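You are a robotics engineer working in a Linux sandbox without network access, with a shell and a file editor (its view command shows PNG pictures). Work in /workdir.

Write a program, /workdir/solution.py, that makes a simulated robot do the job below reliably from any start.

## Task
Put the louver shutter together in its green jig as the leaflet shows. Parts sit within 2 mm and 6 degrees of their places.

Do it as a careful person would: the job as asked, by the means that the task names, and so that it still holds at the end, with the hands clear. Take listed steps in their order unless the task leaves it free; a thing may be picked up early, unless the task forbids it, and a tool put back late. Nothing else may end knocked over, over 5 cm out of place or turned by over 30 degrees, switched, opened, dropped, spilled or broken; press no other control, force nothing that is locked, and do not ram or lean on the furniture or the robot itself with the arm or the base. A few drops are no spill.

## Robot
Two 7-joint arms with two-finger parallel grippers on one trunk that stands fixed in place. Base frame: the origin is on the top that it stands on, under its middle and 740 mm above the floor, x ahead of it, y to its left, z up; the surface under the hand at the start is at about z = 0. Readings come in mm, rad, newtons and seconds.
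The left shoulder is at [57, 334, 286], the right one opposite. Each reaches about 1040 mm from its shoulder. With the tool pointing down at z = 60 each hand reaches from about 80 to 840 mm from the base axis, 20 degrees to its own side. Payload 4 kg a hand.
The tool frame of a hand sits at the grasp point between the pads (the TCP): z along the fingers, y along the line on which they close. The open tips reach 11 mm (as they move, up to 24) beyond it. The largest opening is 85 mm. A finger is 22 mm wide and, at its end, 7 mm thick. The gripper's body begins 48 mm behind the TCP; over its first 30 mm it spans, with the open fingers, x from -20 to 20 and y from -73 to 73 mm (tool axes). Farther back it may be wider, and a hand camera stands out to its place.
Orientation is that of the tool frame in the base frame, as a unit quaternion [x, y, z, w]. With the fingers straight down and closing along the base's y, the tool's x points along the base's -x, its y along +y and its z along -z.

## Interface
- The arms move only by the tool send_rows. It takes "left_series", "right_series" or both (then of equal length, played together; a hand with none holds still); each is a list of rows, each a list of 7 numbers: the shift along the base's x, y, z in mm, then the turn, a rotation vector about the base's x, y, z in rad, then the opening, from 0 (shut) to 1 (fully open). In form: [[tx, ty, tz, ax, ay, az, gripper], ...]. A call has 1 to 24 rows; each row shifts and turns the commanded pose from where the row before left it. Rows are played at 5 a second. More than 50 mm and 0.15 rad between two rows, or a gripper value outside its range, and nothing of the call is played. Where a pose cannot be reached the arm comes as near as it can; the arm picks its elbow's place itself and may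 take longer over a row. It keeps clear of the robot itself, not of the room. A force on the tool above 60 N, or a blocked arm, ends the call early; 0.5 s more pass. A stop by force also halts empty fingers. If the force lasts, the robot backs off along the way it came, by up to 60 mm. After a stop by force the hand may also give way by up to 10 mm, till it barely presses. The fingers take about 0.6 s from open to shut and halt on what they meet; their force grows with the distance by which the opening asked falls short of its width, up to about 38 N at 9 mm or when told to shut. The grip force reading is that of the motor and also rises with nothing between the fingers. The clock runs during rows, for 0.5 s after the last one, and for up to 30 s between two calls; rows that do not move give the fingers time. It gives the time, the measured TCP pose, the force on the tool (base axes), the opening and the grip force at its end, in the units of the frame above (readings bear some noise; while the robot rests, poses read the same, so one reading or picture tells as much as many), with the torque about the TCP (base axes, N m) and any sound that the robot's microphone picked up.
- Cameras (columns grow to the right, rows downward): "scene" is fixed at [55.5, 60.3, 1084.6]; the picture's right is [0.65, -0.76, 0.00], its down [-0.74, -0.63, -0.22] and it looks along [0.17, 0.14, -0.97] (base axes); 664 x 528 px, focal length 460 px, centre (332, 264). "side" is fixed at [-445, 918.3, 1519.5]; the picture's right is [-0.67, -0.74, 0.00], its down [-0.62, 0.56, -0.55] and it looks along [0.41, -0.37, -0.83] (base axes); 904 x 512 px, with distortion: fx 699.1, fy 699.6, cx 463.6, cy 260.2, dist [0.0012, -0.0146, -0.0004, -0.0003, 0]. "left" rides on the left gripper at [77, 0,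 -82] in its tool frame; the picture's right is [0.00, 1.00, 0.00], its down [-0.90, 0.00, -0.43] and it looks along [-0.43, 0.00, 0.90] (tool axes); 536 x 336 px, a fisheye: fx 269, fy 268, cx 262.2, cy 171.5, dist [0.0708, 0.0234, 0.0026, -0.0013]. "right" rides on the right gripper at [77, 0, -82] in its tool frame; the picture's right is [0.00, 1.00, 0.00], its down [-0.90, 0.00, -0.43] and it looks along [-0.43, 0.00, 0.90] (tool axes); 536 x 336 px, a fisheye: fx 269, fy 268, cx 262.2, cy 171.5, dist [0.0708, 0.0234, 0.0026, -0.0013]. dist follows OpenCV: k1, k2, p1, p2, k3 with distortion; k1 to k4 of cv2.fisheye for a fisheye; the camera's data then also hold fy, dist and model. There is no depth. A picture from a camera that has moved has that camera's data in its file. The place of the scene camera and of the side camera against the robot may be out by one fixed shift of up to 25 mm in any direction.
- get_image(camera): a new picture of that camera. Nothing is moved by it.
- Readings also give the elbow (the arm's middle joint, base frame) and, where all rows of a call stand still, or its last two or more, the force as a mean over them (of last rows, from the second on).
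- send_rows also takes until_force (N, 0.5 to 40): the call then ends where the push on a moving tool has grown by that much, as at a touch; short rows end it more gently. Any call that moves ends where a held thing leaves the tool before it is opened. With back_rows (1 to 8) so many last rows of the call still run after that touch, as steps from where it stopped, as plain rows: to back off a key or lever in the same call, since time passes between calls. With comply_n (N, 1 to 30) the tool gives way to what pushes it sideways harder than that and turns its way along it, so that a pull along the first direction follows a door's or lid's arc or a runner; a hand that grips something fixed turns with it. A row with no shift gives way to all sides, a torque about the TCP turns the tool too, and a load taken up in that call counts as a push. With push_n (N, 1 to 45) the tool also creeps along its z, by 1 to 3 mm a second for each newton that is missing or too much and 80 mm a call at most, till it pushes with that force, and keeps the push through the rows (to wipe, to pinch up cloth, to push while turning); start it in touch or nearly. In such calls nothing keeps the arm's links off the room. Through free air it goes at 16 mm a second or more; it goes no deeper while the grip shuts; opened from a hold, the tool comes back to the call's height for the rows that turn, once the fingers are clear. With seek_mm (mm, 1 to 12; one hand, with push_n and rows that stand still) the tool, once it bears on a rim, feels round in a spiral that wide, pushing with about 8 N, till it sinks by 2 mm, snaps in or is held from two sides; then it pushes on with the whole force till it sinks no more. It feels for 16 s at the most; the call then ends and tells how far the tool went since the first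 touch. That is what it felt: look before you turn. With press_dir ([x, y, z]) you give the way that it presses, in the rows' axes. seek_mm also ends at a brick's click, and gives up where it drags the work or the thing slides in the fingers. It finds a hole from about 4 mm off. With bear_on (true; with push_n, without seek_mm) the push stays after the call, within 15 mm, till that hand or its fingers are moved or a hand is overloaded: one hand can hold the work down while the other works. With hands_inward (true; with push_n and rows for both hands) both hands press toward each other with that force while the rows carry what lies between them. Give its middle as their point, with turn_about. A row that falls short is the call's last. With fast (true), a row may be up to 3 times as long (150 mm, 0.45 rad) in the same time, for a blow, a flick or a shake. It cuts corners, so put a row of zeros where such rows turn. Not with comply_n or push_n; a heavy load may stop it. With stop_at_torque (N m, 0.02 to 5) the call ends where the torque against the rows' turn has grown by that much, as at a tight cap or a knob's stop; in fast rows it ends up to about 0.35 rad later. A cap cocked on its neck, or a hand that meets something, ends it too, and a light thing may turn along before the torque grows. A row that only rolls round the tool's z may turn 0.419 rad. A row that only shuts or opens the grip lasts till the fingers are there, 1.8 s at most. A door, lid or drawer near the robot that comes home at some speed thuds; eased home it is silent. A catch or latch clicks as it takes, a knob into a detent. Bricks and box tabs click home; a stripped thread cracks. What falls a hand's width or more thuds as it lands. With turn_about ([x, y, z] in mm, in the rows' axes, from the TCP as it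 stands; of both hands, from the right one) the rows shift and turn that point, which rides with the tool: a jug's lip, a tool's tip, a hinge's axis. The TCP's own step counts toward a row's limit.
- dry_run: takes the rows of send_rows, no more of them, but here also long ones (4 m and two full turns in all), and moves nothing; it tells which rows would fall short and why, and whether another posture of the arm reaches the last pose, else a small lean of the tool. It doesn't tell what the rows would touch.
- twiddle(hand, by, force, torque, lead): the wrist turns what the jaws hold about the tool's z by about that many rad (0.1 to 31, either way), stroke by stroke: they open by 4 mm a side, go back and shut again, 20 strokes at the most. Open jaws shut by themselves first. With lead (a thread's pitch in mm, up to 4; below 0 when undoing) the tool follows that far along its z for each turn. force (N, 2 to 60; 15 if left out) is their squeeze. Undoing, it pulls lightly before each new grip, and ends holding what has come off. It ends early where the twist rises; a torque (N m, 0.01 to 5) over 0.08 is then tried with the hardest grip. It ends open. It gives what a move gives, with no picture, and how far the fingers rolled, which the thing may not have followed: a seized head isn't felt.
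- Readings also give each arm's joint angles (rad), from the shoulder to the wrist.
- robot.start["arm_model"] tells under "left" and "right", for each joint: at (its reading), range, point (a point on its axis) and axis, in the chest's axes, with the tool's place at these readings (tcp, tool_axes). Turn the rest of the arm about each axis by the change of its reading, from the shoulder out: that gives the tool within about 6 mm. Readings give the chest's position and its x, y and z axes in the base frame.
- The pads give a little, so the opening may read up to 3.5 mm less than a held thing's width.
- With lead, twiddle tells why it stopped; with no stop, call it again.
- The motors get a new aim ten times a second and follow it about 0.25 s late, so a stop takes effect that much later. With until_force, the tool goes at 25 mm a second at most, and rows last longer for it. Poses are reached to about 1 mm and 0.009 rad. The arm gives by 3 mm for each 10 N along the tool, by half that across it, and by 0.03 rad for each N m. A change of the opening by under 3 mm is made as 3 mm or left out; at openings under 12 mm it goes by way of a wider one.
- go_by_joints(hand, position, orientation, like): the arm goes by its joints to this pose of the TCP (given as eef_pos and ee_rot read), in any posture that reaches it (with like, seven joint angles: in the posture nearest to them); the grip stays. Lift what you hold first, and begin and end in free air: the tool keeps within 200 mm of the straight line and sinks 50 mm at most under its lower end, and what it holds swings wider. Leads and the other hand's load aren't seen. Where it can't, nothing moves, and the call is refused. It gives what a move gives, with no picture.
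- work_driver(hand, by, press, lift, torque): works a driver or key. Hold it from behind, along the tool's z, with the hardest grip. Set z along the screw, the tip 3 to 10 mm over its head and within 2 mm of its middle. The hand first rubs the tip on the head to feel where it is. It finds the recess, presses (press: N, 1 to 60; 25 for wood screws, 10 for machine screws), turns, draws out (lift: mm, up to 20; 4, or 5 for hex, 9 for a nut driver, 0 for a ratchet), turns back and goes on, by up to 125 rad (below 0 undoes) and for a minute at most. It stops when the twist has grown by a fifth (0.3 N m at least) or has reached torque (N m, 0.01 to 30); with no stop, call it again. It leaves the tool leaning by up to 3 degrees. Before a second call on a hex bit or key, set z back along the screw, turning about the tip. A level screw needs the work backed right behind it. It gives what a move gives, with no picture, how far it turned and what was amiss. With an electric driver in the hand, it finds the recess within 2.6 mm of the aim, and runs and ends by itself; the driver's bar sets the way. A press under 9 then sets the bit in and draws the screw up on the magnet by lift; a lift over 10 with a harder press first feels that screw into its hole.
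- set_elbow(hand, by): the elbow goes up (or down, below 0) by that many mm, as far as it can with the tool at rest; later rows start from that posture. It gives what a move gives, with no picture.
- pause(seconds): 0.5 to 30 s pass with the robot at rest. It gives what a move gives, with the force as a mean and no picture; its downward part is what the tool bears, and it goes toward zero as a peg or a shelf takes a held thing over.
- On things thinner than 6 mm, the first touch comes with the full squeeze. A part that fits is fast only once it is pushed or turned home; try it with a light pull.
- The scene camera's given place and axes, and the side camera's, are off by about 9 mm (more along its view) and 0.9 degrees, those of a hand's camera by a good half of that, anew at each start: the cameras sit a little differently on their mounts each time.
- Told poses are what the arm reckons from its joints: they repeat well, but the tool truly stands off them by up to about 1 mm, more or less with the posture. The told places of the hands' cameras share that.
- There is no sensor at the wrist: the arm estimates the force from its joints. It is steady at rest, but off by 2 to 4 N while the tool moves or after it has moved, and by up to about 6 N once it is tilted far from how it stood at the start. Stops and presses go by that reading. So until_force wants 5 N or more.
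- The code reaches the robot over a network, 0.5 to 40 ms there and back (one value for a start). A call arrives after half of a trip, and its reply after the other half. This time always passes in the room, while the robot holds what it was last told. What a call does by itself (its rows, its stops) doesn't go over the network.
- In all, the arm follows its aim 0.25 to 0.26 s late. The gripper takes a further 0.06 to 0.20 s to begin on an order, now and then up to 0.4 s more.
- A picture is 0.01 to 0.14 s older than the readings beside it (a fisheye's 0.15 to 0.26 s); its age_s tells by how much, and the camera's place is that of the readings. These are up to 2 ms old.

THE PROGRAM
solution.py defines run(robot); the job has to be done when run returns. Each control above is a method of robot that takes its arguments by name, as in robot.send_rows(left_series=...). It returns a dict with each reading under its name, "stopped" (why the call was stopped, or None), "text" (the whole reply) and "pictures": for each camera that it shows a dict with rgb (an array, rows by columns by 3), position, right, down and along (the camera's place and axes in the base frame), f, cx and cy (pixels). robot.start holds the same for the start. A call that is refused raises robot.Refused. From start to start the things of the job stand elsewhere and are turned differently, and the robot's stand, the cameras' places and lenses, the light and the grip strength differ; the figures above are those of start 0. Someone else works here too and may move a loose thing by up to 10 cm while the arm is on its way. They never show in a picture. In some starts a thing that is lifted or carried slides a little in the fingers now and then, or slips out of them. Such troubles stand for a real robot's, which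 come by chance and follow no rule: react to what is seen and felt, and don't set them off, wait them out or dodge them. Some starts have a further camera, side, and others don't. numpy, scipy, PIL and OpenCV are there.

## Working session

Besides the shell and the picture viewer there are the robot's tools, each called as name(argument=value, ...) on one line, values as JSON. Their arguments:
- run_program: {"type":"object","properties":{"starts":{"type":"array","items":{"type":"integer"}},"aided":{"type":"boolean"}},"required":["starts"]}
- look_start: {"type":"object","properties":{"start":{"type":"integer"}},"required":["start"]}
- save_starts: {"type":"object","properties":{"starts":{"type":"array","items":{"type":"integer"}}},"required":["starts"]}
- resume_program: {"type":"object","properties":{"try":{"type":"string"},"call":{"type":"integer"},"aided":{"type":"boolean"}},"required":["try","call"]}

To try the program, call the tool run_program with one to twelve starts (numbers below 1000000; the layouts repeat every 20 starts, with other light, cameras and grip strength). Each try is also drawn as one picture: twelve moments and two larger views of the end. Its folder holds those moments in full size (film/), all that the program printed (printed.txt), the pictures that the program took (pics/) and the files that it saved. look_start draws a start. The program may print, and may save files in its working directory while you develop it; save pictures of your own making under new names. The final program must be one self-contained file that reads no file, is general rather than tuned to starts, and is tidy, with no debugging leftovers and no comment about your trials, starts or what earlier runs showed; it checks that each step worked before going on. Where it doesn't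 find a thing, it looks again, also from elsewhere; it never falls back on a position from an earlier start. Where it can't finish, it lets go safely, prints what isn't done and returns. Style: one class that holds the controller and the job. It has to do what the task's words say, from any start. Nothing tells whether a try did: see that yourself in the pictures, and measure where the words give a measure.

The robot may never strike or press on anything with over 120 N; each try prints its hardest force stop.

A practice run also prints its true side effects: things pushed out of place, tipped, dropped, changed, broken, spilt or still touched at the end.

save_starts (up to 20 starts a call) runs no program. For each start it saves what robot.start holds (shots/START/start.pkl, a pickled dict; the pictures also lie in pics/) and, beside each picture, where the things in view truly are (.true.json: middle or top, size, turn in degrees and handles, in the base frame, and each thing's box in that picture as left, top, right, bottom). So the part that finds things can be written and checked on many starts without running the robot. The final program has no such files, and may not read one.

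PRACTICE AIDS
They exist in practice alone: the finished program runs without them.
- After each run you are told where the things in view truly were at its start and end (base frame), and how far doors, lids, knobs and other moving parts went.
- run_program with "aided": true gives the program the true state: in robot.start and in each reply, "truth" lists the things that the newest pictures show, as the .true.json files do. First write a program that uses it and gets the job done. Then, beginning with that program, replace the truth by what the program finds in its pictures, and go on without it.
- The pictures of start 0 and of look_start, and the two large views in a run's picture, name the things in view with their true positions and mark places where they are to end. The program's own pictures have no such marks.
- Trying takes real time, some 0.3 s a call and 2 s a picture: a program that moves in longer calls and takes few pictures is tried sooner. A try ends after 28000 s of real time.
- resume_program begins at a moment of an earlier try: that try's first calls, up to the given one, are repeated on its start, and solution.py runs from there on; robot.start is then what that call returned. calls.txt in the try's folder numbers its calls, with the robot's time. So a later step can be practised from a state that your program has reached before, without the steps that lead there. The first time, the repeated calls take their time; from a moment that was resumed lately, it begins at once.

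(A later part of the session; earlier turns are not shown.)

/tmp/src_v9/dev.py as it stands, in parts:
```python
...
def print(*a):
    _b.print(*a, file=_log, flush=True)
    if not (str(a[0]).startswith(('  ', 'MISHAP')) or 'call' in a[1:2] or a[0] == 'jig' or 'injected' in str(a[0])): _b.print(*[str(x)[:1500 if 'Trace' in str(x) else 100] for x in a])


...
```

run_program(starts=[121,106,107,108,109,110,111,112,113,114,115,116])

```text
start 121: the program ran to its end; ended at 974 s after 656 calls; force stops 0; side effects: none; picture: runs/048_start121/film.png
truly, at the start (base frame, mm): hinge stile middle [379.0, 398.0, 14.0], turned -178.0 degrees; plain stile middle [486.0, 472.0, 14.0], turned -4.0 degrees; shutter rail middle [419.0, -162.0, 14.0], turned 4.0 degrees; cover strip middle [393.0, 536.0, 5.0], turned 1.0 degrees; shutter rail middle [554.0, -214.0, 14.0], turned 139.0 degrees; cover strip middle [295.0, 620.0, 5.0], turned 168.0 degrees; corner peg middle [430.0, -40.0, 19.0], turned -44.0 degrees; corner peg middle [111.0, -21.0, 19.0], turned 143.0 degrees; corner peg middle [355.0, -31.0, 19.0], turned -152.0 degrees; corner peg middle [315.0, -16.0, 19.0], turned 136.0 degrees; louver slat middle [302.0, -76.0, 22.0], turned -90.0 degrees; louver slat middle [302.0, -104.0, 22.0], turned -90.0 degrees; louver slat middle [302.0, -132.0, 22.0], turned -90.0 degrees; louver slat middle [302.0, -160.0, 22.0], turned -90.0 degrees; louver slat middle [302.0, -188.0, 22.0], turned -90.0 degrees; louver slat middle [302.0, -216.0, 22.0], turned -90.0 degrees
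truly, at the end (base frame, mm): hinge stile middle [256.0, 170.0, 26.0], turned -90.0 degrees; plain stile middle [415.0, 170.0, 26.0], turned -90.0 degrees; shutter rail middle [337.0, 300.0, 26.0], turned -90.0 degrees; cover strip middle [415.0, 169.0, 45.0], turned -90.0 degrees; shutter rail middle [337.0, 40.0, 26.0], turned 90.0 degrees; cover strip middle [259.0, 170.0, 45.0], turned 90.0 degrees; corner peg middle [415.0, 300.0, 34.0], turned 33.0 degrees; corner peg middle [415.0, 40.0, 34.0], turned 169.0 degrees; corner peg middle [259.0, 40.0, 34.0], turned -121.0 degrees; corner peg middle [259.0, 300.0, 34.0], turned 57.0 degrees; louver slat middle [337.0, 256.0, 28.0], turned -90.0 degrees; louver slat middle [337.0, 227.0, 28.0], turned -90.0 degrees; louver slat middle [337.0, 198.0, 28.0], turned -90.0 degrees; louver slat middle [337.0, 169.0, 28.0], turned -90.0 degrees; louver slat middle [337.0, 140.0, 28.0], turned -90.0 degrees; louver slat middle [337.0, 111.0, 28.0], turned -90.0 degrees
plain stile: the plain stile is not where it was
The shutter is together.

start 106: the program ran to its end; ended at 992 s after 671 calls; force stops 0; side effects: none; picture: runs/048_start106/film.png
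truly, at the start (base frame, mm): hinge stile middle [339.0, 154.0, 14.0], turned -180.0 degrees; plain stile middle [303.0, 237.0, 14.0], turned 179.0 degrees; shutter rail middle [423.0, -413.0, 14.0], turned 1.0 degrees; cover strip middle [271.0, 446.0, 5.0], turned -169.0 degrees; shutter rail middle [501.0, -398.0, 14.0], turned 4.0 degrees; cover strip middle [558.0, 330.0, 5.0], turned -10.0 degrees; corner peg middle [512.0, -50.0, 19.0], turned -48.0 degrees; corner peg middle [484.0, 39.0, 19.0], turned 82.0 degrees; corner peg middle [392.0, -287.0, 19.0], turned 70.0 degrees; corner peg middle [530.0, 40.0, 19.0], turned -82.0 degrees; louver slat middle [302.0, -326.0, 22.0], turned -90.0 degrees; louver slat middle [302.0, -354.0, 22.0], turned -90.0 degrees; louver slat middle [302.0, -382.0, 22.0], turned -90.0 degrees; louver slat middle [302.0, -410.0, 22.0], turned -90.0 degrees; louver slat middle [302.0, -438.0, 22.0], turned -90.0 degrees; louver slat middle [302.0, -466.0, 22.0], turned -90.0 degrees
truly, at the end (base frame, mm): hinge stile middle [256.0, -80.0, 26.0], turned -90.0 degrees; plain stile middle [416.0, -80.0, 26.0], turned -90.0 degrees; shutter rail middle [337.0, 50.0, 26.0], turned 90.0 degrees; cover strip middle [259.0, -80.0, 45.0], turned 90.0 degrees; shutter rail middle [337.0, -210.0, 26.0], turned 90.0 degrees; cover strip middle [415.0, -80.0, 45.0], turned -90.0 degrees; corner peg middle [259.0, -210.0, 34.0], turned -80.0 degrees; corner peg middle [259.0, 50.0, 34.0], turned 103.0 degrees; corner peg middle [415.0, 50.0, 34.0], turned 101.0 degrees; corner peg middle [415.0, -210.0, 34.0], turned -79.0 degrees; louver slat middle [337.0, 7.0, 28.0], turned -90.0 degrees; louver slat middle [338.0, -22.0, 28.0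], turned -90.0 degrees; louver slat middle [338.0, -51.0, 28.0], turned -90.0 degrees; louver slat middle [338.0, -80.0, 28.0], turned -90.0 degrees; louver slat middle [338.0, -109.0, 28.0], turned -90.0 degrees; louver slat middle [338.0, -138.0, 28.0], turned -90.0 degrees
peg 2: it does not go in
The shutter is together.

start 107: the program ran to its end; ended at 938 s after 655 calls; force stops 0; side effects: none; picture: runs/048_start107/film.png
truly, at the start (base frame, mm): hinge stile middle [240.0, 230.0, 14.0], turned -169.0 degrees; plain stile middle [338.0, 316.0, 14.0], turned 180.0 degrees; shutter rail middle [432.0, -308.0, 14.0], turned 1.0 degrees; cover strip middle [470.0, 389.0, 5.0], turned 6.0 degrees; shutter rail middle [503.0, -351.0, 14.0], turned -1.0 degrees; cover strip middle [439.0, 493.0, 5.0], turned 10.0 degrees; corner peg middle [469.0, 29.0, 19.0], turned -77.0 degrees; corner peg middle [518.0, 109.0, 19.0], turned -77.0 degrees; corner peg middle [453.0, -184.0, 19.0], turned 112.0 degrees; corner peg middle [630.0, -310.0, 19.0], turned 146.0 degrees; louver slat middle [302.0, -226.0, 22.0], turned -90.0 degrees; louver slat middle [302.0, -254.0, 22.0], turned -90.0 degrees; louver slat middle [302.0, -282.0, 22.0], turned -90.0 degrees; louver slat middle [302.0, -310.0, 22.0], turned -90.0 degrees; louver slat middle [302.0, -338.0, 22.0], turned -90.0 degrees; louver slat middle [302.0, -366.0, 22.0], turned -90.0 degrees
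truly, at the end (base frame, mm): hinge stile middle [256.0, 20.0, 26.0], turned -90.0 degrees; plain stile middle [415.0, 20.0, 26.0], turned -90.0 degrees; shutter rail middle [338.0, 150.0, 26.0], turned -90.0 degrees; cover strip middle [415.0, 21.0, 45.0], turned -90.0 degrees; shutter rail middle [338.0, -110.0, 26.0], turned 90.0 degrees; cover strip middle [259.0, 20.0, 45.0], turned -90.0 degrees; corner peg middle [259.0, 150.0, 34.0], turned -101.0 degrees; corner peg middle [415.0, 150.0, 34.0], turned -56.0 degrees; corner peg middle [259.0, -110.0, 34.0], turned 101.0 degrees; corner peg middle [415.0, -110.0, 34.0], turned 147.0 degrees; louver slat middle [337.0, 107.0, 28.0], turned -90.0 degrees; louver slat middle [337.0, 78.0, 28.0], turned -90.0 degrees; louver slat middle [338.0, 49.0, 28.0], turned -90.0 degrees; louver slat middle [336.0, 20.0, 28.0], turned -90.0 degrees; louver slat middle [337.0, -9.0, 28.0], turned -90.0 degrees; louver slat middle [338.0, -38.0, 28.0], turned -90.0 degrees
The shutter is together.

start 108: the program ran to its end; ended at 939 s after 636 calls; force stops 0; side effects: none; picture: runs/048_start108/film.png
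truly, at the start (base frame, mm): hinge stile middle [362.0, 149.0, 14.0], turned -173.0 degrees; plain stile middle [268.0, 232.0, 14.0], turned 179.0 degrees; shutter rail middle [415.0, -384.0, 14.0], turned -5.0 degrees; cover strip middle [377.0, 290.0, 5.0], turned 0.0 degrees; shutter rail middle [560.0, -411.0, 14.0], turned 169.0 degrees; cover strip middle [301.0, 385.0, 5.0], turned 172.0 degrees; corner peg middle [482.0, 214.0, 19.0], turned -24.0 degrees; corner peg middle [462.0, -91.0, 19.0], turned -33.0 degrees; corner peg middle [210.0, -229.0, 19.0], turned 158.0 degrees; corner peg middle [465.0, -135.0, 19.0], turned -6.0 degrees; louver slat middle [302.0, -326.0, 22.0], turned -90.0 degrees; louver slat middle [302.0, -354.0, 22.0], turned -90.0 degrees; louver slat middle [302.0, -382.0, 22.0], turned -90.0 degrees; louver slat middle [302.0, -410.0, 22.0], turned -90.0 degrees; louver slat middle [302.0, -438.0, 22.0], turned -90.0 degrees; louver slat middle [302.0, -466.0, 22.0], turned -90.0 degrees
truly, at the end (base frame, mm): hinge stile middle [256.0, -80.0, 26.0], turned -90.0 degrees; plain stile middle [416.0, -80.0, 26.0], turned -90.0 degrees; shutter rail middle [338.0, 50.0, 26.0], turned 90.0 degrees; cover strip middle [416.0, -81.0, 45.0], turned -89.0 degrees; shutter rail middle [338.0, -210.0, 26.0], turned 90.0 degrees; cover strip middle [259.0, -80.0, 45.0], turned 90.0 degrees; corner peg middle [415.0, 50.0, 34.0], turned -56.0 degrees; corner peg middle [259.0, 51.0, 34.0], turned -33.0 degrees; corner peg middle [259.0, -210.0, 34.0], turned 11.0 degrees; corner peg middle [416.0, -210.0, 34.0], turned -56.0 degrees; louver slat middle [338.0, 7.0, 28.0], turned -90.0 degrees; louver slat middle [337.0, -22.0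, 28.0], turned -90.0 degrees; louver slat middle [336.0, -51.0, 28.0], turned -90.0 degrees; louver slat middle [337.0, -80.0, 28.0], turned -90.0 degrees; louver slat middle [337.0, -109.0, 28.0], turned -90.0 degrees; louver slat middle [338.0, -138.0, 28.0], turned -90.0 degrees
cover 1: the right hand did not get through: stopped in row 4 (right hand): the held thing left the tool; the commanded pose is now the measured one
The shutter is together.

start 109: the program ran to its end; ended at 1066 s after 699 calls; force stops 0; side effects: none; picture: runs/048_start109/film.png
truly, at the start (base frame, mm): hinge stile middle [338.0, 385.0, 14.0], turned -178.0 degrees; plain stile middle [366.0, 469.0, 14.0], turned 175.0 degrees; shutter rail middle [430.0, -128.0, 14.0], turned 5.0 degrees; cover strip middle [308.0, 572.0, 5.0], turned 3.0 degrees; shutter rail middle [514.0, -183.0, 14.0], turned 1.0 degrees; cover strip middle [456.0, 641.0, 5.0], turned 5.0 degrees; corner peg middle [512.0, -34.0, 19.0], turned 131.0 degrees; corner peg middle [653.0, -72.0, 19.0], turned -27.0 degrees; corner peg middle [566.0, -178.0, 19.0], turned -16.0 degrees; corner peg middle [195.0, 26.0, 19.0], turned -59.0 degrees; louver slat middle [302.0, -76.0, 22.0], turned -90.0 degrees; louver slat middle [302.0, -104.0, 22.0], turned -90.0 degrees; louver slat middle [302.0, -132.0, 22.0], turned -90.0 degrees; louver slat middle [302.0, -160.0, 22.0], turned -90.0 degrees; louver slat middle [302.0, -188.0, 22.0], turned -90.0 degrees; louver slat middle [302.0, -216.0, 22.0], turned -90.0 degrees
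truly, at the end (base frame, mm): hinge stile middle [256.0, 170.0, 26.0], turned -90.0 degrees; plain stile middle [415.0, 170.0, 26.0], turned -90.0 degrees; shutter rail middle [338.0, 300.0, 26.0], turned 90.0 degrees; cover strip middle [415.0, 168.0, 45.0], turned -90.0 degrees; shutter rail middle [337.0, 39.0, 26.0], turned -90.0 degrees; cover strip middle [259.0, 169.0, 45.0], turned -90.0 degrees; corner peg middle [259.0, 40.0, 34.0], turned 169.0 degrees; corner peg middle [415.0, 299.0, 34.0], turned -101.0 degrees; corner peg middle [415.0, 39.0, 34.0], turned -11.0 degrees; corner peg middle [259.0, 299.0, 34.0], turned 169.0 degrees; louver slat middle [338.0, 256.0, 28.0], turned -90.0 degrees; louver slat middle [338.0, 227.0, 28.0], turned -90.0 degrees; louver slat middle [337.0, 198.0, 28.0], turned -90.0 degrees; louver slat middle [338.0, 169.0, 28.0], turned -90.0 degrees; louver slat middle [338.0, 140.0, 28.0], turned -90.0 degrees; louver slat middle [337.0, 111.0, 28.0], turned -90.0 degrees
hinge stile: the hinge stile is not where it was
slat 7: the right hand did not get through: stopped in row 7 (right hand): the held thing left the tool; the commanded pose is now the measured one
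The shutter is together.

start 110: the program ran to its end; ended at 1129 s after 720 calls; force stops 0; side effects: none; picture: runs/048_start110/film.png
truly, at the start (base frame, mm): hinge stile middle [377.0, 255.0, 14.0], turned 180.0 degrees; plain stile middle [404.0, 327.0, 14.0], turned -176.0 degrees; shutter rail middle [413.0, -325.0, 14.0], turned 5.0 degrees; cover strip middle [377.0, 390.0, 5.0], turned 0.0 degrees; shutter rail middle [616.0, -295.0, 14.0], turned 47.0 degrees; cover strip middle [267.0, 510.0, 5.0], turned -10.0 degrees; corner peg middle [344.0, 200.0, 19.0], turned 132.0 degrees; corner peg middle [489.0, 76.0, 19.0], turned -100.0 degrees; corner peg middle [483.0, 103.0, 5.0], turned -91.0 degrees; corner peg middle [511.0, 122.0, 19.0], turned -14.0 degrees; louver slat middle [302.0, -226.0, 22.0], turned -90.0 degrees; louver slat middle [302.0, -254.0, 22.0], turned -90.0 degrees; louver slat middle [302.0, -282.0, 22.0], turned -90.0 degrees; louver slat middle [302.0, -310.0, 22.0], turned -90.0 degrees; louver slat middle [302.0, -338.0, 22.0], turned -90.0 degrees; louver slat middle [302.0, -366.0, 22.0], turned -90.0 degrees
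truly, at the end (base frame, mm): hinge stile middle [256.0, 20.0, 26.0], turned -90.0 degrees; plain stile middle [415.0, 20.0, 26.0], turned -90.0 degrees; shutter rail middle [338.0, 150.0, 26.0], turned 90.0 degrees; cover strip middle [415.0, 19.0, 45.0], turned -90.0 degrees; shutter rail middle [337.0, -110.0, 26.0], turned -90.0 degrees; cover strip middle [259.0, 20.0, 45.0], turned -90.0 degrees; corner peg middle [259.0, 149.0, 34.0], turned -169.0 degrees; corner peg middle [259.0, -110.0, 34.0], turned -147.0 degrees; corner peg middle [415.0, -110.0, 34.0], turned -34.0 degrees; corner peg middle [415.0, 150.0, 34.0], turned -56.0 degrees; louver slat middle [337.0, 106.0, 28.0], turned -90.0 degrees; louver slat middle [338.0, 77.0, 28.0], turned -90.0 degrees; louver slat middle [336.0, 48.0, 28.0], turned -90.0 degrees; louver slat middle [337.0, 19.0, 28.0], turned -90.0 degrees; louver slat middle [338.0, -10.0, 28.0], turned -90.0 degrees; louver slat middle [338.0, -39.0, 28.0], turned -90.0 degrees
peg 4: the peg is not where it was
peg 4: the right hand did not get through: stopped in row 20 (right hand): the held thing left the tool; the commanded pose is now the measured one
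slat 7: the slat did not come up: stopped in row 3 (right hand): the held thing left the tool; the commanded pose is now the measured one
The shutter is together.

start 111: the program ran to its end; ended at 944 s after 638 calls; force stops 0; side effects: none; picture: runs/048_start111/film.png
truly, at the start (base frame, mm): hinge stile middle [247.0, 180.0, 14.0], turned -178.0 degrees; plain stile middle [258.0, 258.0, 14.0], turned -172.0 degrees; shutter rail middle [378.0, -437.0, 14.0], turned 167.0 degrees; cover strip middle [270.0, 338.0, 5.0], turned -179.0 degrees; shutter rail middle [561.0, -377.0, 14.0], turned 41.0 degrees; cover strip middle [372.0, 432.0, 5.0], turned -11.0 degrees; corner peg middle [452.0, -35.0, 19.0], turned 84.0 degrees; corner peg middle [418.0, 27.0, 19.0], turned -56.0 degrees; corner peg middle [446.0, 25.0, 19.0], turned -161.0 degrees; corner peg middle [93.0, -75.0, 19.0], turned -176.0 degrees; louver slat middle [252.0, -276.0, 22.0], turned -90.0 degrees; louver slat middle [252.0, -304.0, 22.0], turned -90.0 degrees; louver slat middle [252.0, -332.0, 22.0], turned -90.0 degrees; louver slat middle [252.0, -360.0, 22.0], turned -90.0 degrees; louver slat middle [252.0, -388.0, 22.0], turned -90.0 degrees; louver slat middle [252.0, -416.0, 22.0], turned -90.0 degrees
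truly, at the end (base frame, mm): hinge stile middle [206.0, -30.0, 26.0], turned -90.0 degrees; plain stile middle [366.0, -30.0, 26.0], turned -90.0 degrees; shutter rail middle [288.0, -160.0, 26.0], turned -90.0 degrees; cover strip middle [365.0, -29.0, 45.0], turned 90.0 degrees; shutter rail middle [286.0, 100.0, 26.0], turned 90.0 degrees; cover strip middle [209.0, -30.0, 45.0], turned -90.0 degrees; corner peg middle [209.0, -160.0, 34.0], turned 34.0 degrees; corner peg middle [365.0, 100.0, 34.0], turned -79.0 degrees; corner peg middle [366.0, -160.0, 34.0], turned 169.0 degrees; corner peg middle [209.0, 100.0, 34.0], turned -169.0 degrees; louver slat middle [288.0, 56.0, 28.0], turned -90.0 degrees; louver slat middle [287.0, 27.0, 28.0], turned -90.0 degrees; louver slat middle [287.0, -2.0, 28.0], turned -90.0 degrees; louver slat middle [288.0, -31.0, 28.0], turned -90.0 degrees; louver slat middle [288.0, -60.0, 28.0], turned -90.0 degrees; louver slat middle [288.0, -89.0, 28.0], turned -90.0 degrees
The shutter is together.

start 112: the program ran to its end; ended at 1120 s after 732 calls; force stops 0; side effects: none; picture: runs/048_start112/film.png
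truly, at the start (base frame, mm): hinge stile middle [351.0, 442.0, 14.0], turned -177.0 degrees; plain stile middle [344.0, 512.0, 14.0], turned -178.0 degrees; shutter rail middle [431.0, -93.0, 14.0], turned -7.0 degrees; cover strip middle [379.0, 577.0, 5.0], turned 1.0 degrees; shutter rail middle [504.0, -110.0, 14.0], turned 0.0 degrees; cover strip middle [352.0, 671.0, 5.0], turned 165.0 degrees; corner peg middle [469.0, 185.0, 5.0], turned 31.0 degrees; corner peg middle [573.0, -62.0, 19.0], turned 64.0 degrees; corner peg middle [494.0, 299.0, 19.0], turned 81.0 degrees; corner peg middle [512.0, 26.0, 19.0], turned 116.0 degrees; louver slat middle [302.0, -26.0, 22.0], turned -90.0 degrees; louver slat middle [302.0, -54.0, 22.0], turned -90.0 degrees; louver slat middle [302.0, -82.0, 22.0], turned -90.0 degrees; louver slat middle [302.0, -110.0, 22.0], turned -90.0 degrees; louver slat middle [302.0, -138.0, 22.0], turned -90.0 degrees; louver slat middle [302.0, -166.0, 22.0], turned -90.0 degrees
truly, at the end (base frame, mm): hinge stile middle [256.0, 220.0, 26.0], turned -90.0 degrees; plain stile middle [415.0, 220.0, 26.0], turned -90.0 degrees; shutter rail middle [338.0, 350.0, 26.0], turned 90.0 degrees; cover strip middle [416.0, 219.0, 45.0], turned -90.0 degrees; shutter rail middle [338.0, 90.0, 26.0], turned -90.0 degrees; cover strip middle [259.0, 220.0, 45.0], turned 90.0 degrees; corner peg middle [416.0, 90.0, 34.0], turned 33.0 degrees; corner peg middle [415.0, 350.0, 34.0], turned -168.0 degrees; corner peg middle [259.0, 350.0, 34.0], turned 124.0 degrees; corner peg middle [259.0, 90.0, 34.0], turned 147.0 degrees; louver slat middle [338.0, 307.0, 28.0], turned -90.0 degrees; louver slat middle [338.0, 278.0, 28.0], turned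 -90.0 degrees; louver slat middle [337.0, 249.0, 28.0], turned -90.0 degrees; louver slat middle [338.0, 220.0, 28.0], turned -90.0 degrees; louver slat middle [338.0, 191.0, 28.0], turned -90.0 degrees; louver slat middle [337.0, 162.0, 28.0], turned -90.0 degrees
plain stile: the left hand did not get through: stopped in row 10 (left hand): the held thing left the tool; the commanded pose is now the measured one
peg 4: the peg had to be pushed free
The shutter is together.

start 113: the program ran to its end; ended at 905 s after 604 calls; force stops 0; side effects: none; picture: runs/048_start113/film.png
truly, at the start (base frame, mm): hinge stile middle [435.0, 272.0, 14.0], turned 180.0 degrees; plain stile middle [377.0, 325.0, 14.0], turned -180.0 degrees; shutter rail middle [428.0, -465.0, 14.0], turned 4.0 degrees; cover strip middle [358.0, 399.0, 5.0], turned 5.0 degrees; shutter rail middle [501.0, -300.0, 14.0], turned 5.0 degrees; cover strip middle [283.0, 480.0, 5.0], turned -178.0 degrees; corner peg middle [488.0, 117.0, 19.0], turned -47.0 degrees; corner peg middle [656.0, -258.0, 19.0], turned 135.0 degrees; corner peg middle [378.0, -179.0, 19.0], turned -79.0 degrees; corner peg middle [424.0, -284.0, 19.0], turned 31.0 degrees; louver slat middle [302.0, -226.0, 22.0], turned -90.0 degrees; louver slat middle [302.0, -254.0, 22.0], turned -90.0 degrees; louver slat middle [302.0, -282.0, 22.0], turned -90.0 degrees; louver slat middle [302.0, -310.0, 22.0], turned -90.0 degrees; louver slat middle [302.0, -338.0, 22.0], turned -90.0 degrees; louver slat middle [302.0, -366.0, 22.0], turned -90.0 degrees
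truly, at the end (base frame, mm): hinge stile middle [256.0, 20.0, 26.0], turned -90.0 degrees; plain stile middle [415.0, 20.0, 26.0], turned -90.0 degrees; shutter rail middle [337.0, -110.0, 26.0], turned 90.0 degrees; cover strip middle [415.0, 20.0, 45.0], turned -90.0 degrees; shutter rail middle [336.0, 150.0, 26.0], turned 90.0 degrees; cover strip middle [259.0, 21.0, 45.0], turned 91.0 degrees; corner peg middle [258.0, 150.0, 34.0], turned -75.0 degrees; corner peg middle [416.0, -110.0, 34.0], turned -168.0 degrees; corner peg middle [260.0, -110.0, 34.0], turned -12.0 degrees; corner peg middle [415.0, 150.0, 34.0], turned 147.0 degrees; louver slat middle [338.0, 106.0, 28.0], turned -90.0 degrees; louver slat middle [338.0, 77.0, 28.0], turned -90.0 degrees; louver slat middle [338.0, 48.0, 28.0], turned -90.0 degrees; louver slat middle [338.0, 19.0, 28.0], turned -90.0 degrees; louver slat middle [338.0, -10.0, 28.0], turned -90.0 degrees; louver slat middle [338.0, -39.0, 28.0], turned -90.0 degrees
The shutter is together.

start 114: the program ran to its end; ended at 941 s after 626 calls; force stops 0; side effects: none; picture: runs/048_start114/film.png
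truly, at the start (base frame, mm): hinge stile middle [370.0, 258.0, 14.0], turned 175.0 degrees; plain stile middle [490.0, 335.0, 14.0], turned 178.0 degrees; shutter rail middle [309.0, -496.0, 14.0], turned 61.0 degrees; cover strip middle [357.0, 398.0, 5.0], turned 0.0 degrees; shutter rail middle [481.0, -373.0, 14.0], turned 14.0 degrees; cover strip middle [254.0, 484.0, 5.0], turned 8.0 degrees; corner peg middle [465.0, 50.0, 19.0], turned -127.0 degrees; corner peg middle [488.0, 173.0, 19.0], turned -140.0 degrees; corner peg middle [620.0, -321.0, 19.0], turned -87.0 degrees; corner peg middle [490.0, 97.0, 19.0], turned 158.0 degrees; louver slat middle [302.0, -226.0, 22.0], turned -90.0 degrees; louver slat middle [302.0, -254.0, 22.0], turned -90.0 degrees; louver slat middle [302.0, -282.0, 22.0], turned -90.0 degrees; louver slat middle [302.0, -310.0, 22.0], turned -90.0 degrees; louver slat middle [302.0, -338.0, 22.0], turned -90.0 degrees; louver slat middle [302.0, -366.0, 22.0], turned -90.0 degrees
truly, at the end (base frame, mm): hinge stile middle [256.0, 21.0, 26.0], turned -90.0 degrees; plain stile middle [415.0, 20.0, 26.0], turned -90.0 degrees; shutter rail middle [337.0, -110.0, 26.0], turned 90.0 degrees; cover strip middle [415.0, 20.0, 45.0], turned -90.0 degrees; shutter rail middle [337.0, 151.0, 26.0], turned 90.0 degrees; cover strip middle [260.0, 19.0, 45.0], turned -90.0 degrees; corner peg middle [259.0, 150.0, 34.0], turned -103.0 degrees; corner peg middle [415.0, 150.0, 34.0], turned -123.0 degrees; corner peg middle [416.0, -110.0, 34.0], turned -11.0 degrees; corner peg middle [260.0, -110.0, 34.0], turned 124.0 degrees; louver slat middle [337.0, 107.0, 28.0], turned -90.0 degrees; louver slat middle [337.0, 78.0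, 28.0], turned -90.0 degrees; louver slat middle [338.0, 49.0, 28.0], turned -90.0 degrees; louver slat middle [337.0, 20.0, 28.0], turned -90.0 degrees; louver slat middle [337.0, -9.0, 28.0], turned -90.0 degrees; louver slat middle [337.0, -38.0, 28.0], turned -90.0 degrees
The shutter is together.

start 115: the program ran to its end; ended at 937 s after 636 calls; force stops 0; side effects: none; picture: runs/048_start115/film.png
truly, at the start (base frame, mm): hinge stile middle [395.0, 255.0, 14.0], turned 178.0 degrees; plain stile middle [518.0, 338.0, 14.0], turned 1.0 degrees; shutter rail middle [458.0, -273.0, 14.0], turned 6.0 degrees; cover strip middle [386.0, 399.0, 5.0], turned -3.0 degrees; shutter rail middle [260.0, -482.0, 14.0], turned -64.0 degrees; cover strip middle [300.0, 505.0, 5.0], turned -1.0 degrees; corner peg middle [465.0, -149.0, 19.0], turned 127.0 degrees; corner peg middle [315.0, -162.0, 19.0], turned -150.0 degrees; corner peg middle [504.0, 143.0, 19.0], turned 161.0 degrees; corner peg middle [519.0, -338.0, 19.0], turned -89.0 degrees; louver slat middle [302.0, -226.0, 22.0], turned -90.0 degrees; louver slat middle [302.0, -254.0, 22.0], turned -90.0 degrees; louver slat middle [302.0, -282.0, 22.0], turned -90.0 degrees; louver slat middle [302.0, -310.0, 22.0], turned -90.0 degrees; louver slat middle [302.0, -338.0, 22.0], turned -90.0 degrees; louver slat middle [302.0, -366.0, 22.0], turned -90.0 degrees
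truly, at the end (base frame, mm): hinge stile middle [256.0, 21.0, 26.0], turned -90.0 degrees; plain stile middle [415.0, 20.0, 26.0], turned -90.0 degrees; shutter rail middle [338.0, 150.0, 26.0], turned -90.0 degrees; cover strip middle [416.0, 20.0, 45.0], turned -90.0 degrees; shutter rail middle [337.0, -110.0, 26.0], turned -90.0 degrees; cover strip middle [259.0, 20.0, 45.0], turned -90.0 degrees; corner peg middle [415.0, 150.0, 34.0], turned 147.0 degrees; corner peg middle [259.0, -110.0, 34.0], turned -123.0 degrees; corner peg middle [259.0, 151.0, 34.0], turned 124.0 degrees; corner peg middle [416.0, -111.0, 34.0], turned -34.0 degrees; louver slat middle [338.0, 107.0, 28.0], turned -90.0 degrees; louver slat middle [337.0, 78.0, 28.0], turned -90.0 degrees; louver slat middle [337.0, 49.0, 28.0], turned -90.0 degrees; louver slat middle [338.0, 20.0, 28.0], turned -90.0 degrees; louver slat middle [338.0, -9.0, 28.0], turned -90.0 degrees; louver slat middle [338.0, -38.0, 28.0], turned -90.0 degrees
The shutter is together.

start 116: the program ran to its end; ended at 960 s after 667 calls; force stops 0; side effects: none; picture: runs/048_start116/film.png
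truly, at the start (base frame, mm): hinge stile middle [169.0, 228.0, 14.0], turned -173.0 degrees; plain stile middle [268.0, 303.0, 14.0], turned 179.0 degrees; shutter rail middle [428.0, -359.0, 14.0], turned -2.0 degrees; cover strip middle [493.0, 393.0, 5.0], turned -15.0 degrees; shutter rail middle [523.0, -351.0, 14.0], turned -11.0 degrees; cover strip middle [461.0, 528.0, 5.0], turned 178.0 degrees; corner peg middle [487.0, 79.0, 19.0], turned 30.0 degrees; corner peg middle [381.0, -159.0, 19.0], turned 53.0 degrees; corner peg middle [511.0, -222.0, 19.0], turned -168.0 degrees; corner peg middle [210.0, -5.0, 19.0], turned 113.0 degrees; louver slat middle [302.0, -226.0, 22.0], turned -90.0 degrees; louver slat middle [302.0, -254.0, 22.0], turned -90.0 degrees; louver slat middle [302.0, -282.0, 22.0], turned -90.0 degrees; louver slat middle [302.0, -310.0, 22.0], turned -90.0 degrees; louver slat middle [302.0, -338.0, 22.0], turned -90.0 degrees; louver slat middle [302.0, -366.0, 22.0], turned -90.0 degrees
truly, at the end (base frame, mm): hinge stile middle [256.0, 20.0, 26.0], turned -90.0 degrees; plain stile middle [415.0, 20.0, 26.0], turned -90.0 degrees; shutter rail middle [337.0, 150.0, 26.0], turned 90.0 degrees; cover strip middle [415.0, 20.0, 45.0], turned -90.0 degrees; shutter rail middle [337.0, -110.0, 26.0], turned 90.0 degrees; cover strip middle [259.0, 20.0, 45.0], turned 90.0 degrees; corner peg middle [415.0, 150.0, 34.0], turned -11.0 degrees; corner peg middle [259.0, -110.0, 34.0], turned 102.0 degrees; corner peg middle [415.0, -110.0, 34.0], turned -146.0 degrees; corner peg middle [259.0, 150.0, 34.0], turned 124.0 degrees; louver slat middle [338.0, 106.0, 28.0], turned -90.0 degrees; louver slat middle [337.0, 77.0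, 28.0], turned -90.0 degrees; louver slat middle [338.0, 48.0, 28.0], turned -90.0 degrees; louver slat middle [336.0, 19.0, 28.0], turned -90.0 degrees; louver slat middle [338.0, -10.0, 28.0], turned -90.0 degrees; louver slat middle [338.0, -39.0, 28.0], turned -90.0 degrees
rail 2: the rail did not come up: stopped in row 4 (right hand): the held thing left the tool; the commanded pose is now the measured one
The shutter is together.
```

```bash
cd /workdir; ls runs/048_start110 runs/048_start110/film; python3 - <<'E'
from PIL import Image
import glob
for f in sorted(glob.glob('runs/048_start110/film/*'))[-4:]:
    try: print(f, Image.open(f).size)
    except Exception as e: print(f, e)
E
```

```text
runs/048_start110:
calls.txt
film
film.png
pics
printed.txt
solution.py

runs/048_start110/film:
00_0s.png
01_43s.png
02_84s.png
03_141s.png
04_201s.png
05_284s.png
06_351s.png
07_485s.png
08_668s.png
09_832s.png
10_976s.png
11_1129s.png
runs/048_start110/film/08_668s.png (640, 400)
runs/048_start110/film/09_832s.png (640, 400)
runs/048_start110/film/10_976s.png (640, 400)
runs/048_start110/film/11_1129s.png (640, 400)
```

View /workdir/runs/048_start110/film.png

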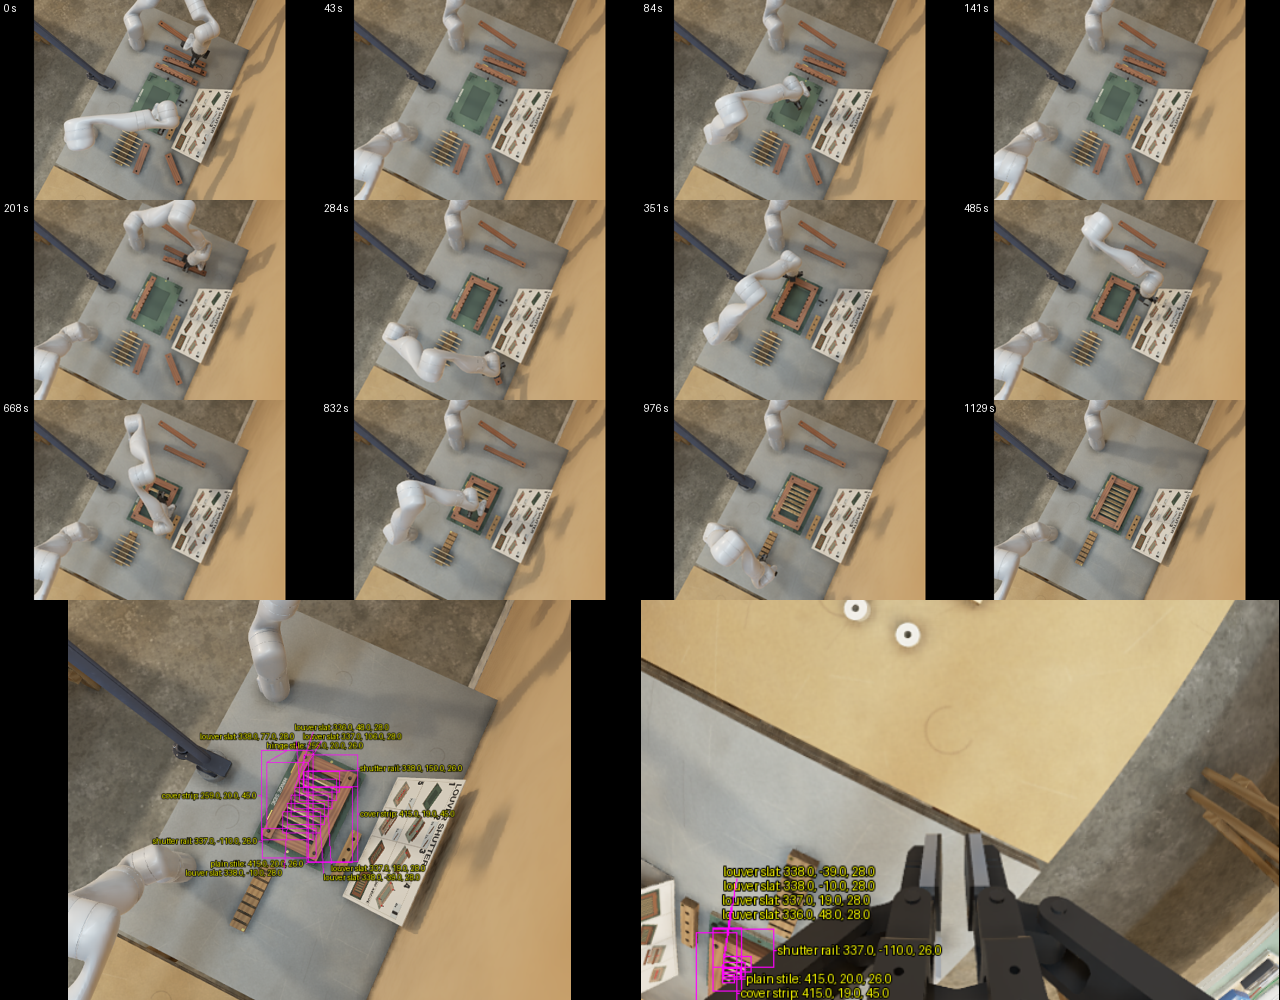

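```bash
cd /workdir; cat > endmont.py <<'E'
import sys, glob, numpy as np
from PIL import Image, ImageDraw
def crop(d):
    f=sorted(glob.glob(d+'/film/*.png'))[-1]
    im=Image.open(f).convert('RGB'); a=np.asarray(im).astype(int)
    g=(a[...,1]>a[...,0]+8)&(a[...,1]>a[...,2]+4)&(a[...,1]<150)
    from scipy import ndimage as N
    m=N.binary_dilation(g,iterations=5); l,n=N.label(m)
    k=1+np.argmax(N.sum(g,l,range(1,n+1))); ys,xs=np.nonzero(l==k)
    cx,cy=(xs.min()+xs.max())//2,(ys.min()+ys.max())//2
    c=im.crop((cx-70,cy-70,cx+70,cy+70)).resize((420,420),Image.LANCZOS)
    ImageDraw.Draw(c).text((4,4),d.split('/')[-1],fill=(255,255,0)); return c
ds=sorted(glob.glob('runs/%s_start*'%sys.argv[1]))
W=Image.new('RGB',(420*4,420*((len(ds)+3)//4)))
for i,d in enumerate(ds): W.paste(crop(d),(420*(i%4),420*(i//4)))
W.save('v/end_%s.png'%sys.argv[1])
E
python3 endmont.py 048; ls v/end_048.png
```

```text
v/end_048.png
```

View /workdir/v/end_048.png

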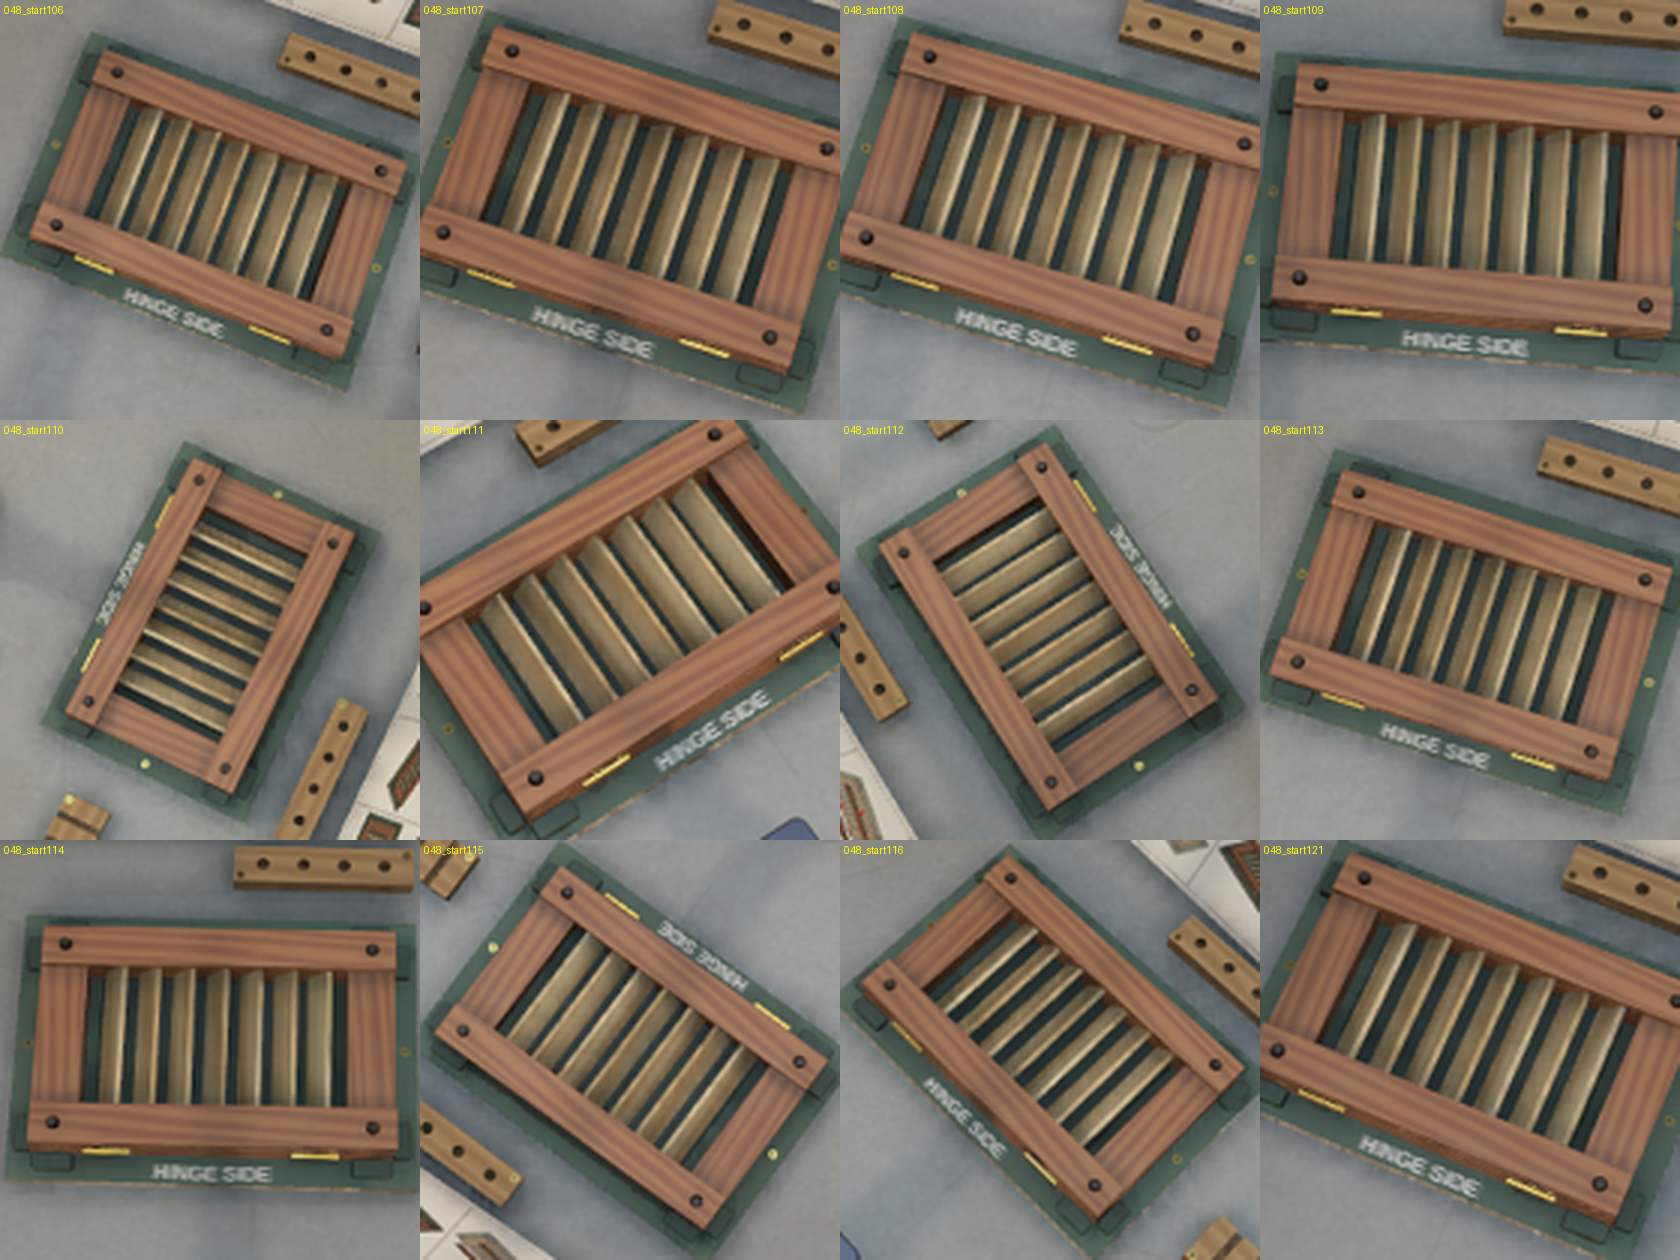

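```bash
cd /workdir; wc -l src/*; grep -n "cover" solution.py | head -60
```

```text
   387 src/a_geometry.py
   211 src/b_vision.py
   275 src/c_detect.py
   243 src/d_parts.py
    68 src/dev.py
   861 src/e_class.py
     4 src/z_run.py
  2049 total
275:    "cover": shape([block(300, 34, -4.5, 4.5)], marks=holes(PEG_Y, -4.5, 4.5, 5.8)),
434:    covered = hidden(camera(view)[:3, 3], ends.reshape(-1, 3), view.blockers, grow=2.0).reshape(ends.shape[:2])
435:    view.clear = cv2.resize((~covered).astype(np.float32), view.rgb.shape[1::-1])
600:COLOURS = {**dict.fromkeys(("hinge stile", "plain stile", "rail", "cover"), "red"),
698:              [("cover", shift(z=4.5))] + [(kind, shift(z=14) @ spin(Z, yaw))
940:    "cover": part(grips_on(UPRIGHT, 34, 4.5, LEANS, (-45, 45, -55, 55, -70, 70, -85, 85), (7,), 136)
972:    covers = [place(f"cover {n}", "cover", shift(x, 0, FRAME_HEIGHT + 4.5) @ lengthwise,
975:    return [*stiles.values(), *rails.values(), *pegs, *slats, *covers]
```

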